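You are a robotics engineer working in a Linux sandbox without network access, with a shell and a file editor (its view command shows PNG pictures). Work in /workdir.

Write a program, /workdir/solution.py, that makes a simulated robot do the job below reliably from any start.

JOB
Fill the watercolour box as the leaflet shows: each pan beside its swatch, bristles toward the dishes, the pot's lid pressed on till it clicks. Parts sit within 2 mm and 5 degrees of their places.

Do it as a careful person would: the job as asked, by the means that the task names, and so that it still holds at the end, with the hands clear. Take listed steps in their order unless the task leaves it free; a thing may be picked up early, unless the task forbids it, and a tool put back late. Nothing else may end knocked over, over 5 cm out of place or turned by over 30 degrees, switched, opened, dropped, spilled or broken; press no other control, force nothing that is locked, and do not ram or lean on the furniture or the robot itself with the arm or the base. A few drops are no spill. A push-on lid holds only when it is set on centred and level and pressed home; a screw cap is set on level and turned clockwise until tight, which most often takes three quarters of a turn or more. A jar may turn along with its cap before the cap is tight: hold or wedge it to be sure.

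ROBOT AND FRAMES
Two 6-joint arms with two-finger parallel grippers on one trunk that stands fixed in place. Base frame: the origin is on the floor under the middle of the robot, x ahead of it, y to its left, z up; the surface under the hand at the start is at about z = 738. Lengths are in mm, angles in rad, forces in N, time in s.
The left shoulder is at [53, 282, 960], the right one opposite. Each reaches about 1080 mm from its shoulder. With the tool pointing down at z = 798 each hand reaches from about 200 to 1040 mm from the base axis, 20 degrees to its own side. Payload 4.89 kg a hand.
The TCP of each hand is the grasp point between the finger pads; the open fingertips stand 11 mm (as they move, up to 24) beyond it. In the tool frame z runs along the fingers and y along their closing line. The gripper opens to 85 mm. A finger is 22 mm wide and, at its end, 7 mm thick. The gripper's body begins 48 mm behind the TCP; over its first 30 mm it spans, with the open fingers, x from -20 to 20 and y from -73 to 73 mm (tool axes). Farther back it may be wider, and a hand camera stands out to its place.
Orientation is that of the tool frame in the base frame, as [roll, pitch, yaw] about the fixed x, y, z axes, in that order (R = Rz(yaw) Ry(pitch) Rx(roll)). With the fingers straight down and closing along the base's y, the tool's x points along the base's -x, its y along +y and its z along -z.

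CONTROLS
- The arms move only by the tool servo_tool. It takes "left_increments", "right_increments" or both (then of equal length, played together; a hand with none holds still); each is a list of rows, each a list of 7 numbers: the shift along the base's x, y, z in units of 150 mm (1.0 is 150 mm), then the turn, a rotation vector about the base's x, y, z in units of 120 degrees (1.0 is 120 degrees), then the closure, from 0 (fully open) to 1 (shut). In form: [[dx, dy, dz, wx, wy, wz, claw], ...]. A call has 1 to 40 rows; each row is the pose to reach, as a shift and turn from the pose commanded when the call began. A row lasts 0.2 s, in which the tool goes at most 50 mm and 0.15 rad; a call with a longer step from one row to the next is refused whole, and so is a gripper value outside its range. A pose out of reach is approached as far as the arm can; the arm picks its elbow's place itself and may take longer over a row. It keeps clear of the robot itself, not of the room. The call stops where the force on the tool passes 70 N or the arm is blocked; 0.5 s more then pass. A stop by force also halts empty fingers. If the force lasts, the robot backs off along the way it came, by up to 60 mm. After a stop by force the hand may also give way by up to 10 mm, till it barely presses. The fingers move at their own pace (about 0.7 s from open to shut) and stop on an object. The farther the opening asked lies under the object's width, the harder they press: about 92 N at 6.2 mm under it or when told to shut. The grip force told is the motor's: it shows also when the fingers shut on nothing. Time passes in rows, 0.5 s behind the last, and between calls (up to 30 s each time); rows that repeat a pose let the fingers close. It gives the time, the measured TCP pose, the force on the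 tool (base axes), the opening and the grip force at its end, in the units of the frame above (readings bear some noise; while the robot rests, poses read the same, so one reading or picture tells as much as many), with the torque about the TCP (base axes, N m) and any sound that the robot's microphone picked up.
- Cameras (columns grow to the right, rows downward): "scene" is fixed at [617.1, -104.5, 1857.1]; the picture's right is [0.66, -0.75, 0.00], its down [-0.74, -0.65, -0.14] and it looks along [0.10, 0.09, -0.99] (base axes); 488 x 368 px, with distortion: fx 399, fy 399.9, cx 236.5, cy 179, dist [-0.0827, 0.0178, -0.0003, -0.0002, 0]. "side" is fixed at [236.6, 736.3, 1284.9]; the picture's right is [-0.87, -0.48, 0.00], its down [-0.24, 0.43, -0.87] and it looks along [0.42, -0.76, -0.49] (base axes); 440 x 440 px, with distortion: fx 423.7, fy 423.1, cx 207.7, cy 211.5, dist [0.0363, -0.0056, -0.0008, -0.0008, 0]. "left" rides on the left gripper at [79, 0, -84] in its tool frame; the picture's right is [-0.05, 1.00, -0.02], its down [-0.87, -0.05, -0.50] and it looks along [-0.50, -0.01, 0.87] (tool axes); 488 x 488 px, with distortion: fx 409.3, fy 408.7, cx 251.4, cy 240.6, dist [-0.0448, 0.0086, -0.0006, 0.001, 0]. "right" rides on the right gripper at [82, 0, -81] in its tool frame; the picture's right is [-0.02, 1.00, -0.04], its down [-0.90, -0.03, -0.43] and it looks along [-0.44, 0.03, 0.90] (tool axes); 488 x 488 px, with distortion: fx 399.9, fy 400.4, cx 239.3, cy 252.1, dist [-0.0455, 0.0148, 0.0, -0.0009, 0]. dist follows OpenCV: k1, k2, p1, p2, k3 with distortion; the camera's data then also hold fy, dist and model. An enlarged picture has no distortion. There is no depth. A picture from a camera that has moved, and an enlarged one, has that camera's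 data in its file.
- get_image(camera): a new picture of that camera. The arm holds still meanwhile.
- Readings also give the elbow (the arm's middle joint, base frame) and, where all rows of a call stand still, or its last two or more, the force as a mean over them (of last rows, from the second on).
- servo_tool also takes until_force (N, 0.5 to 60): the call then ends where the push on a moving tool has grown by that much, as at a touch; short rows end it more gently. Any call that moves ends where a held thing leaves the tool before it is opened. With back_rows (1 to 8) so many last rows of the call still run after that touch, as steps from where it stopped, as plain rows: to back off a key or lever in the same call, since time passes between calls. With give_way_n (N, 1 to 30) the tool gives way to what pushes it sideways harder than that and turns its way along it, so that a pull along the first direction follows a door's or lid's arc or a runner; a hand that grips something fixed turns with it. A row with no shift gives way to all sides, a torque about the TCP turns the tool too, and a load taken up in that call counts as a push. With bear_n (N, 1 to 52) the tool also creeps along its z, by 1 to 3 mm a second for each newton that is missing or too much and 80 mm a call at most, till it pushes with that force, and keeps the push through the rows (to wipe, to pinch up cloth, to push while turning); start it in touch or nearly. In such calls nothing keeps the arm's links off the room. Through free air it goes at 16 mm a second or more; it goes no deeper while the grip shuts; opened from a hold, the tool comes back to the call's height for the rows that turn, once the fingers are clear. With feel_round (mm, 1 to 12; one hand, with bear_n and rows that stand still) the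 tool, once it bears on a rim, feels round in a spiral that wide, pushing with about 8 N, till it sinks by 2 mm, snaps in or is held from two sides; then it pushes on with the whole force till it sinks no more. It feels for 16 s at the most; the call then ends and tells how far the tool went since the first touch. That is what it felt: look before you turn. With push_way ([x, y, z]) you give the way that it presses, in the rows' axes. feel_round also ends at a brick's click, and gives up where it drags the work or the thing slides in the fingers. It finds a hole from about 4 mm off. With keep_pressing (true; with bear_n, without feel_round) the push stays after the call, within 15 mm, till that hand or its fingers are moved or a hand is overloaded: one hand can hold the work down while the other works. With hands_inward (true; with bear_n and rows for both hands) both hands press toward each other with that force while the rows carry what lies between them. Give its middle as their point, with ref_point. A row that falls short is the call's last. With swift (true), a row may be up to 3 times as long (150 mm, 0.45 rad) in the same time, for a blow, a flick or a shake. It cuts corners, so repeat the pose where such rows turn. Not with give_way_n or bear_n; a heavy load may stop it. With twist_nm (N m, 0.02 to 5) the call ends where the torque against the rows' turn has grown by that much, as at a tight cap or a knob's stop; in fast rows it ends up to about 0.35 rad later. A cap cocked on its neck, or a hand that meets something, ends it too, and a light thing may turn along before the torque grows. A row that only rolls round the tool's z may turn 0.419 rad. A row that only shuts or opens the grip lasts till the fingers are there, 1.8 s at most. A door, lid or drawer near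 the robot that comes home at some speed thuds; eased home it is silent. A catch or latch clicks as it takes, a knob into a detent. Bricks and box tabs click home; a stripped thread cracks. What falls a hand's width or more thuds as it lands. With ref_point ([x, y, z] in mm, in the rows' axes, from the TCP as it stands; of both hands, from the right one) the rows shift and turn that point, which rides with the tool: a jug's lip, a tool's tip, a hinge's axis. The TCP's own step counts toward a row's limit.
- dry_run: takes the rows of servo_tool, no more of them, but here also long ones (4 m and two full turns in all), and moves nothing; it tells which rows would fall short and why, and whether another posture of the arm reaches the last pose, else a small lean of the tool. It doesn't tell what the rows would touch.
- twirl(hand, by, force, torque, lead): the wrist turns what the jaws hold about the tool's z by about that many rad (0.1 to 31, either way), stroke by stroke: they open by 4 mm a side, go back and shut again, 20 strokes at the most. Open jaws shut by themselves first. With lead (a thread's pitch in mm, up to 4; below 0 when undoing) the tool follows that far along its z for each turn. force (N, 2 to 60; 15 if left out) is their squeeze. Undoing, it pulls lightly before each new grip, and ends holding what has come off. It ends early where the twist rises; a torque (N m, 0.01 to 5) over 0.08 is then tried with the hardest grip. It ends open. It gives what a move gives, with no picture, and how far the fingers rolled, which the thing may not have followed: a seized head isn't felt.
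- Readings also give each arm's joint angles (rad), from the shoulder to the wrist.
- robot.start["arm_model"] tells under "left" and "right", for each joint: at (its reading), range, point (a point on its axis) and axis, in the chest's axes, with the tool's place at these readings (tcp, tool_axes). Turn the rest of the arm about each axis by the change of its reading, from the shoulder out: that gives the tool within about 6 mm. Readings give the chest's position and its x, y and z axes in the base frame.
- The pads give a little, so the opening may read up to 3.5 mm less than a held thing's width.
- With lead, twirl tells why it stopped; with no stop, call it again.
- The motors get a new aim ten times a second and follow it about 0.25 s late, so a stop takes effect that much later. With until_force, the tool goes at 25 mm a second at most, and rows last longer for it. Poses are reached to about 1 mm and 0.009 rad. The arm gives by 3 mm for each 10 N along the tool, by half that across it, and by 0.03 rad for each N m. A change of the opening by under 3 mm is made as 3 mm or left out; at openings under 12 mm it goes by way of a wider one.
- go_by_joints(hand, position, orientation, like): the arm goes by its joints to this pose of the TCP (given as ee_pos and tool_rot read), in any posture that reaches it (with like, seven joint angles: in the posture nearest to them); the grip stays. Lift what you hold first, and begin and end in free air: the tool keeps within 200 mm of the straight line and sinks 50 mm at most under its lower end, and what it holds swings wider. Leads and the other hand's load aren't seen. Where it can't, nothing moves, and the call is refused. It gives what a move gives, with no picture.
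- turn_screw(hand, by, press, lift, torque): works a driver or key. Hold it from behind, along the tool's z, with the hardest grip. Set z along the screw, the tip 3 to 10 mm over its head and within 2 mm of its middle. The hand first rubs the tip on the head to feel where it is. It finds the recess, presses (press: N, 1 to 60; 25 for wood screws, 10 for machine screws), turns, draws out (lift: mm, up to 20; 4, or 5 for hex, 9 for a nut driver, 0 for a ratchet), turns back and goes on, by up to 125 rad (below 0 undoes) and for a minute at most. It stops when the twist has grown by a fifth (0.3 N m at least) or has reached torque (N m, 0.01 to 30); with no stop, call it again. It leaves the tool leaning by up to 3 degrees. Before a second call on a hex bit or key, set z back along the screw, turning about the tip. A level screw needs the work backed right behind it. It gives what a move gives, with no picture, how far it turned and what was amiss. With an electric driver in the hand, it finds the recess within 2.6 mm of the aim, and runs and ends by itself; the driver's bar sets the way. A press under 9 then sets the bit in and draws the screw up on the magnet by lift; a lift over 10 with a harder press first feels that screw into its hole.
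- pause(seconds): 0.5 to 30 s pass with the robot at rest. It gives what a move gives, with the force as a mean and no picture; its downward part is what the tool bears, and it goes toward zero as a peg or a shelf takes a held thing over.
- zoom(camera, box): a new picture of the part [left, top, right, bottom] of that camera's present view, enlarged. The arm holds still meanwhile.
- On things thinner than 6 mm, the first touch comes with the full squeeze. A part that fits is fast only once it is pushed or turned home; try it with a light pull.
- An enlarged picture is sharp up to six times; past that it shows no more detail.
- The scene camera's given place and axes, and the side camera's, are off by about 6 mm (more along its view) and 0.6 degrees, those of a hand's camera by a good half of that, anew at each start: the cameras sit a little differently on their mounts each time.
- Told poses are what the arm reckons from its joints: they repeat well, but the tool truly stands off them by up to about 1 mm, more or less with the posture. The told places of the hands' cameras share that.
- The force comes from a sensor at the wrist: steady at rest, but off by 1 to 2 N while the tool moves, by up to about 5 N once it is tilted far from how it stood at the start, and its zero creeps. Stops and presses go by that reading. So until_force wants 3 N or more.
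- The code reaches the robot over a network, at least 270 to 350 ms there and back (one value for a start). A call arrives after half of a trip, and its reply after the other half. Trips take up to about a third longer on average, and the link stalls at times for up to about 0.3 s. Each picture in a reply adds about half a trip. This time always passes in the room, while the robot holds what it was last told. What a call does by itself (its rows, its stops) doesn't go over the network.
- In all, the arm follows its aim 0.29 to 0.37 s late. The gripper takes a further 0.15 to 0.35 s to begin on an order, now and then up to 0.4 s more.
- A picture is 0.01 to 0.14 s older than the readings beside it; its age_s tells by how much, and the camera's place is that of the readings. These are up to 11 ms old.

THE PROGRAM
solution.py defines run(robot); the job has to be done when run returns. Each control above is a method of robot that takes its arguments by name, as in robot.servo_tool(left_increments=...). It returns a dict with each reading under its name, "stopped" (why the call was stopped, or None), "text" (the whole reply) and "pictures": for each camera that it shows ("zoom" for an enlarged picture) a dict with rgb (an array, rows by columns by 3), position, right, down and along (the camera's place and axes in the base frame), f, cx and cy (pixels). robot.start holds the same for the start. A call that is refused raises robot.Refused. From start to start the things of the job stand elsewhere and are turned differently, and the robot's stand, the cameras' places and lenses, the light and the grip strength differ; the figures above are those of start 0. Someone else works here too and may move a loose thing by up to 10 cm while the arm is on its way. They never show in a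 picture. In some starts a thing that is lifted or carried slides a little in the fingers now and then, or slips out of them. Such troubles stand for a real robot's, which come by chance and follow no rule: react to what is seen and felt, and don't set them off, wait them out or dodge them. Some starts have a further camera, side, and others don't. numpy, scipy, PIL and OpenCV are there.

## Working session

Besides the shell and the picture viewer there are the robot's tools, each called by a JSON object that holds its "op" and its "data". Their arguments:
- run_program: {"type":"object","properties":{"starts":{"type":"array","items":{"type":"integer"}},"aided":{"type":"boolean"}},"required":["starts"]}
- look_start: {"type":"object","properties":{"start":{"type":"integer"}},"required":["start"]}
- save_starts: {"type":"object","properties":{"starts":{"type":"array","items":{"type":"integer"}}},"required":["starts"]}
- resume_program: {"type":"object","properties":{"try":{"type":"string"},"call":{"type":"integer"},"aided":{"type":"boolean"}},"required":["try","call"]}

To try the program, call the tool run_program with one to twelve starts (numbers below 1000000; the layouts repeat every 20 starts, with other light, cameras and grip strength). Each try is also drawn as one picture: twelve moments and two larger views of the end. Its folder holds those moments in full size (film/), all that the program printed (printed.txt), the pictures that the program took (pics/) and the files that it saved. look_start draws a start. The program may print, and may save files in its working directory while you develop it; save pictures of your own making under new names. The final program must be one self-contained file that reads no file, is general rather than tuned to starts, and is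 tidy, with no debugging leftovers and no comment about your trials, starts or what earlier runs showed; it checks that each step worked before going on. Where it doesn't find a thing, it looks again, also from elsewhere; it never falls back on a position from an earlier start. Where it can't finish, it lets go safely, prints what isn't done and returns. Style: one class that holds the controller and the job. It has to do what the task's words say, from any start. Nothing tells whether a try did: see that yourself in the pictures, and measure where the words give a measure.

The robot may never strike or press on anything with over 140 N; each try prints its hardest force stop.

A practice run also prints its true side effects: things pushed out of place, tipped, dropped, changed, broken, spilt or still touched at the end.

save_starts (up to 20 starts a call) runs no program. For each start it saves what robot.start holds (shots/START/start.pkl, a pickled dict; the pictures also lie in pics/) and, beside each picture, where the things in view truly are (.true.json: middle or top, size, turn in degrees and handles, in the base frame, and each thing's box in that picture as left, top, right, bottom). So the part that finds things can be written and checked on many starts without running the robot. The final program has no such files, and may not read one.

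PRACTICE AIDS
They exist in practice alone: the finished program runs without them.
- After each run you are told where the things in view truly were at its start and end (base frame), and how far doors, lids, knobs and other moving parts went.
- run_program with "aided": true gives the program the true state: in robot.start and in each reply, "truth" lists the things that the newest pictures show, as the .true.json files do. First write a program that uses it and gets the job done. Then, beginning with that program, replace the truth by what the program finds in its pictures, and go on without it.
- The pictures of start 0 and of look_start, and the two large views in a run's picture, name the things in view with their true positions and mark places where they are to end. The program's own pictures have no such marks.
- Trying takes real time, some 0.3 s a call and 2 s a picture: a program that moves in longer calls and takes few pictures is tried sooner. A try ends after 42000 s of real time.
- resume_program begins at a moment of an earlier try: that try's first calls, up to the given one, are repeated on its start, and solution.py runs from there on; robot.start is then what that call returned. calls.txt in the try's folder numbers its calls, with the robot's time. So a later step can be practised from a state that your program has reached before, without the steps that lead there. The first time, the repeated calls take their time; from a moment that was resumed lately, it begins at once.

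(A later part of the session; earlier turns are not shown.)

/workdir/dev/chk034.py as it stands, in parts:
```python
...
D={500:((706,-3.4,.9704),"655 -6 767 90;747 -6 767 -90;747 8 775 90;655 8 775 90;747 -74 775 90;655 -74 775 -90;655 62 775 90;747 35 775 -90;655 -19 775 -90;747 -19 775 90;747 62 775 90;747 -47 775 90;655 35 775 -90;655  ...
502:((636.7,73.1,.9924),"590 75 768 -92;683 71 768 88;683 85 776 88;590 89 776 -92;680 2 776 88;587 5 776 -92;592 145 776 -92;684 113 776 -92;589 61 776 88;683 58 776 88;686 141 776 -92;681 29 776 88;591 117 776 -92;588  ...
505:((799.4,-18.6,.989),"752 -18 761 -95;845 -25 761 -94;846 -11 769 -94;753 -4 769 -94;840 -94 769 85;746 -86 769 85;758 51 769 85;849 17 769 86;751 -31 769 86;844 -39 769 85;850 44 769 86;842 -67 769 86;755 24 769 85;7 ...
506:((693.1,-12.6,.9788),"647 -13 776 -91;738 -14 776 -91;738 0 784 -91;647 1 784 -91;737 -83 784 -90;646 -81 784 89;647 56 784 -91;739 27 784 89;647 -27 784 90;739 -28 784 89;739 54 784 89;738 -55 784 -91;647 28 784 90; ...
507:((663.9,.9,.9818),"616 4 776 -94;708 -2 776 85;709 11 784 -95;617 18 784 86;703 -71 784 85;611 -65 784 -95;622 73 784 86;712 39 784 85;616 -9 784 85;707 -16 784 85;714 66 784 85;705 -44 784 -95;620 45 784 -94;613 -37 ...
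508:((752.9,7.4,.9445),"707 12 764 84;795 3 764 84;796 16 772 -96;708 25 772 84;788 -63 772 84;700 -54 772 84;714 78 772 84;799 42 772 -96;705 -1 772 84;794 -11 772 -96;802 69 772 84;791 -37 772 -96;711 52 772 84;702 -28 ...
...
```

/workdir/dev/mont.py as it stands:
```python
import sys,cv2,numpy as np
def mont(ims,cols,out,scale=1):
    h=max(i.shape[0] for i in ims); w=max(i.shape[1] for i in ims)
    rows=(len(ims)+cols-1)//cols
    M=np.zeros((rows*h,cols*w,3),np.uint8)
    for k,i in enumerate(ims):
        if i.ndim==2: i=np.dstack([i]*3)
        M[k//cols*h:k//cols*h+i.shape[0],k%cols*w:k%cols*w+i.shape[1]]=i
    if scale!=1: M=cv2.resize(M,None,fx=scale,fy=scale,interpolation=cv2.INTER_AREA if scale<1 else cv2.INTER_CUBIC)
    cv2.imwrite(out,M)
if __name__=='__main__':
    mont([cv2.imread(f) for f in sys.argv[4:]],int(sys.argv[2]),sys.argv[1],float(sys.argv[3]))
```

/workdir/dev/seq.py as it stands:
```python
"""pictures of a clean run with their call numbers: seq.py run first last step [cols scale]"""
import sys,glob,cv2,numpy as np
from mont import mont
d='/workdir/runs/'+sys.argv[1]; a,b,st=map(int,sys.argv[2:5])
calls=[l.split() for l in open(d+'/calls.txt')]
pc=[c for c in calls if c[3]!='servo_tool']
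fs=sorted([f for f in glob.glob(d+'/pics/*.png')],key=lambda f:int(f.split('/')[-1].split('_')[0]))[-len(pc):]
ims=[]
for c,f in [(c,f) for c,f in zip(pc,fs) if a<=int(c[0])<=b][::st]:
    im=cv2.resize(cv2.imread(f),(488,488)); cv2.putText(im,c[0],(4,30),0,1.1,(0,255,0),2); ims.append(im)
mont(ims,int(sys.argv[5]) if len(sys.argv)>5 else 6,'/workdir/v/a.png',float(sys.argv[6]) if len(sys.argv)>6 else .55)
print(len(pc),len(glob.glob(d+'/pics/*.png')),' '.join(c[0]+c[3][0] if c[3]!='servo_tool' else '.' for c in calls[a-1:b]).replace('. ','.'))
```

```bash
cd /workdir && cat >> dev/chk034.py <<'E'
R=[]
for k,((bx,by,s),t) in D.items():
    a=np.array([r.split() for r in t.split(';')],float); p=a[:,:2]@[1,1j]; m=M*s
    r=np.vdot(m-m.mean(),p-p.mean()); r/=abs(r); o=p.mean()-r*m.mean()
    R.append((p-o)/r-m)
R=np.array(R); np.set_printoptions(precision=1,suppress=True,linewidth=200)
print('mean',R.mean(0)); print('508 ',R[5])
E
python dev/chk034.py | tail -2; cd dev; python seq.py 034_start508 225 300 1 7 0.5
```

```text
mean [-0.1+0.j   0.1-0.j  -0. +0.1j -0.3+0.2j -0. -0.j  -0.2+0.j  -0. +0.2j  0.2+0.2j  0. +0.2j  0.3+0.1j  0. +0.j   0.1-0.1j -0.1+0.2j -0.3-0.1j  0.1-0.5j -0. -0.4j]
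508  [ 0.3+0.2j -0. +0.5j -0.4+0.3j -0.1+0.j  -0. +0.2j  0.3-0.j   0.4+0.5j -0.1+0.j  -0.3+0.3j  0.5-0.3j  0. +0.8j  0.2-0.j   0.1+0.8j -0.5-0.4j  0.4-1.7j -0.8-1.1j]
202 206 225g .227g ....232g .....238g .240g .242g .244g .246g ....251g .....257g .259g .261g .263g .265g ....270g .272g .274g .276g .278g .280g .282g .284g .286g .288g ....293g .......
```

View /workdir/v/b.png

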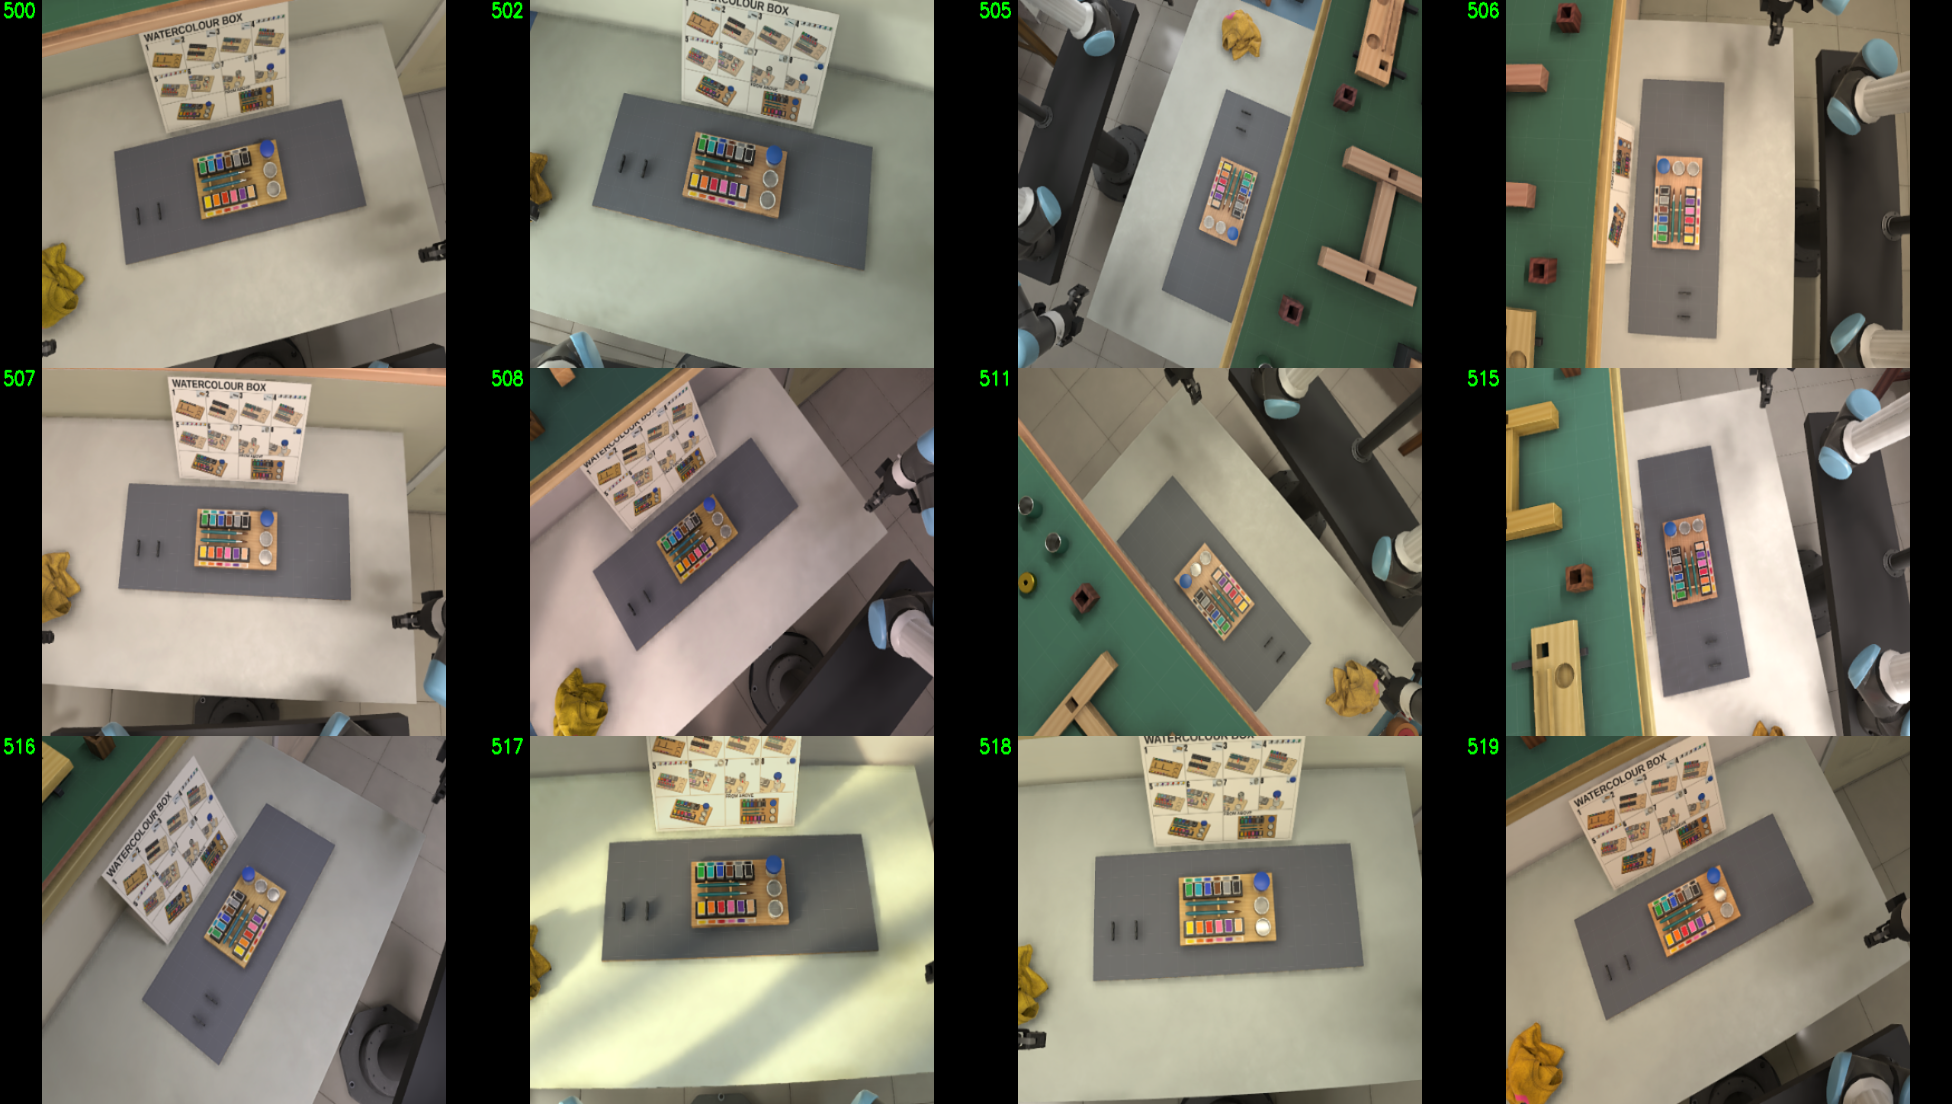

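```bash
cd /workdir/dev; python seq.py 034_start508 284 345 1 6 0.6
```

```text
202 206 284g .286g .288g ....293g .......301g .303g .305g .307g .309g .....315g .....321g .323g .325g .327g .329g ....334g .....340g .342g .344g .
```

View /workdir/v/a.png

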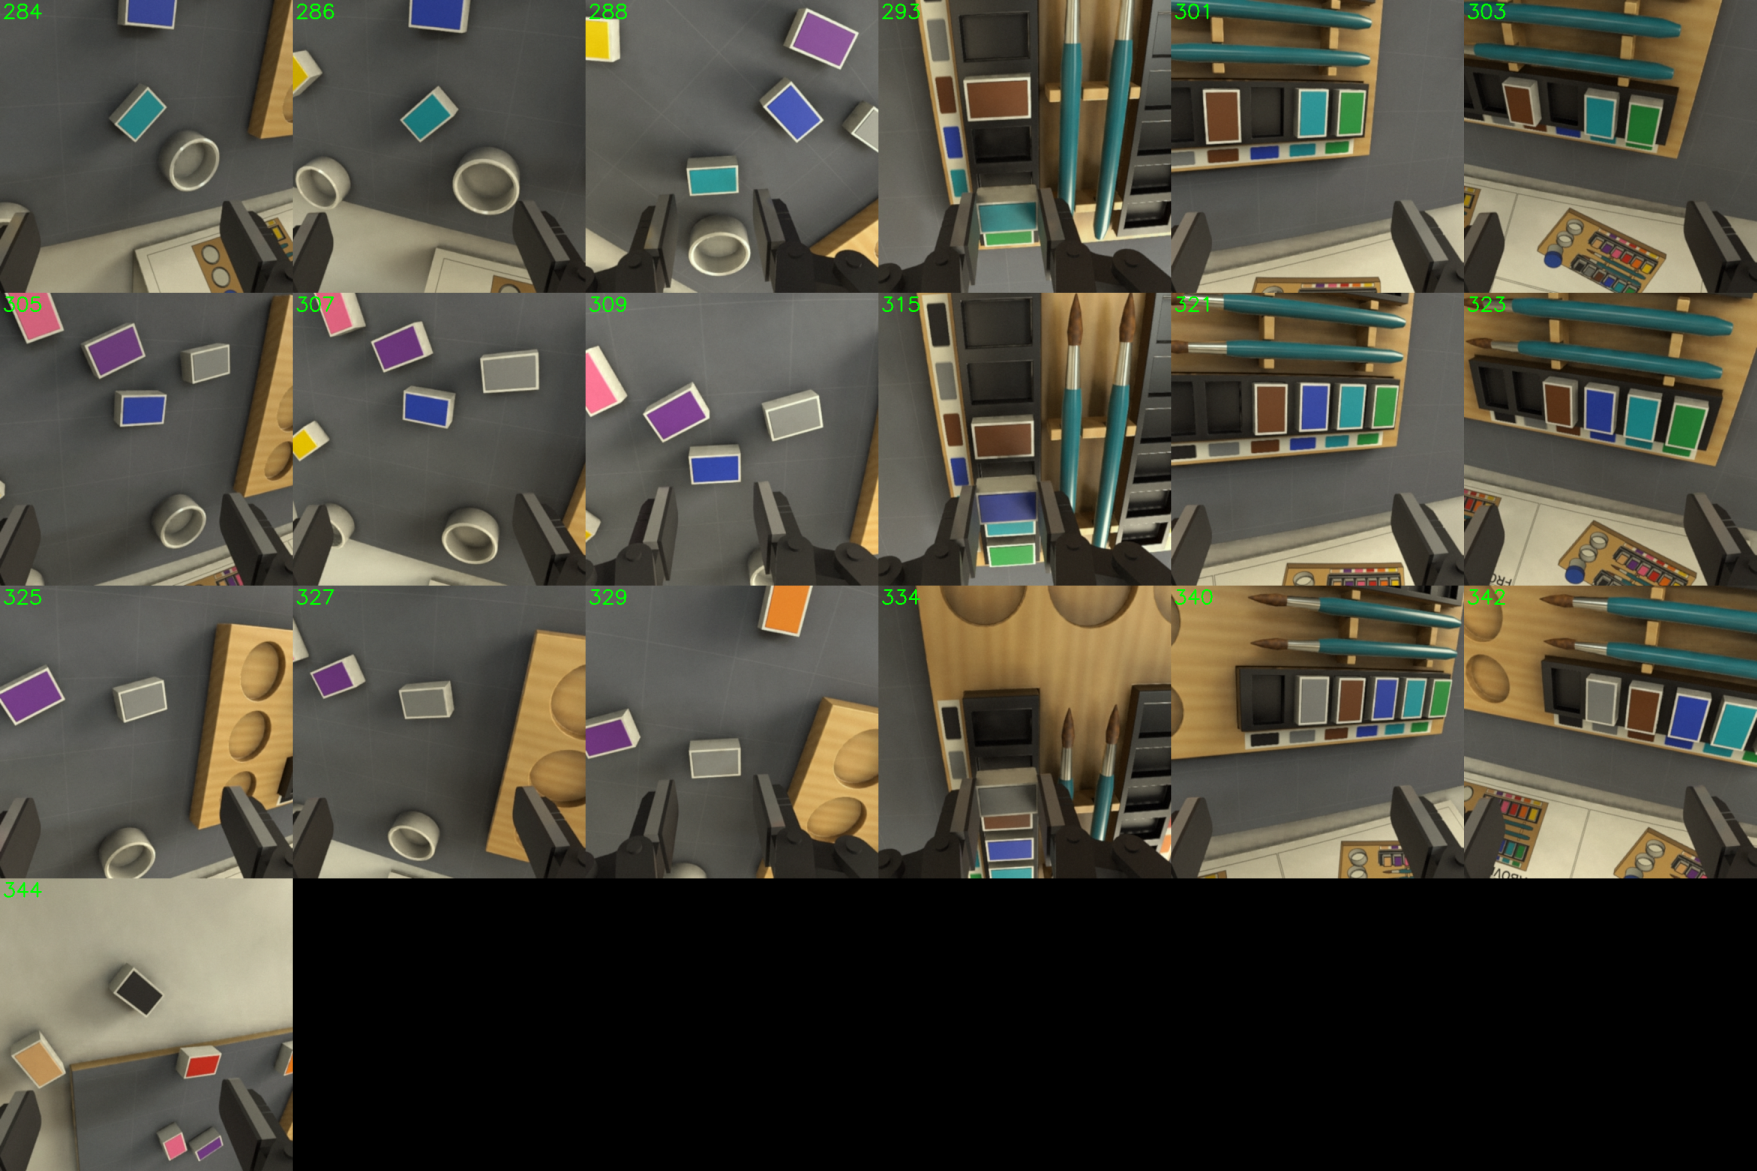

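```bash
cd /workdir/dev; python seq.py 034_start508 261 276 1 4 0.7; cd ..; md5sum solution.py runs/034_start508/solution.py; grep -n -E "open\(|pickle|truth|imwrite|np\.save|np\.load" solution.py; python -m pyflakes solution.py 2>&1 | head
```

```text
202 206 261g .263g .265g ....270g .272g .274g .276g
b8ca3d3a619adbb33328b46e42485e40  solution.py
b8ca3d3a619adbb33328b46e42485e40  runs/034_start508/solution.py
python3.13: No module named pyflakes
```

View /workdir/v/a.png

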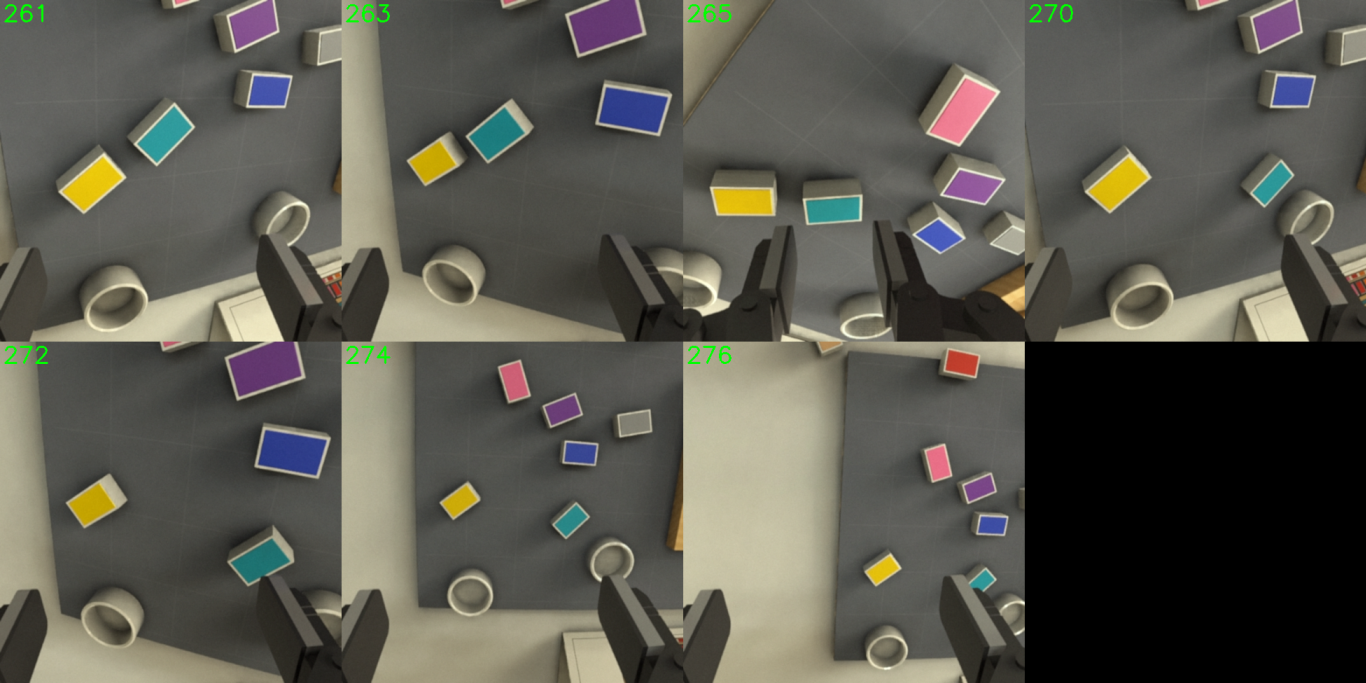

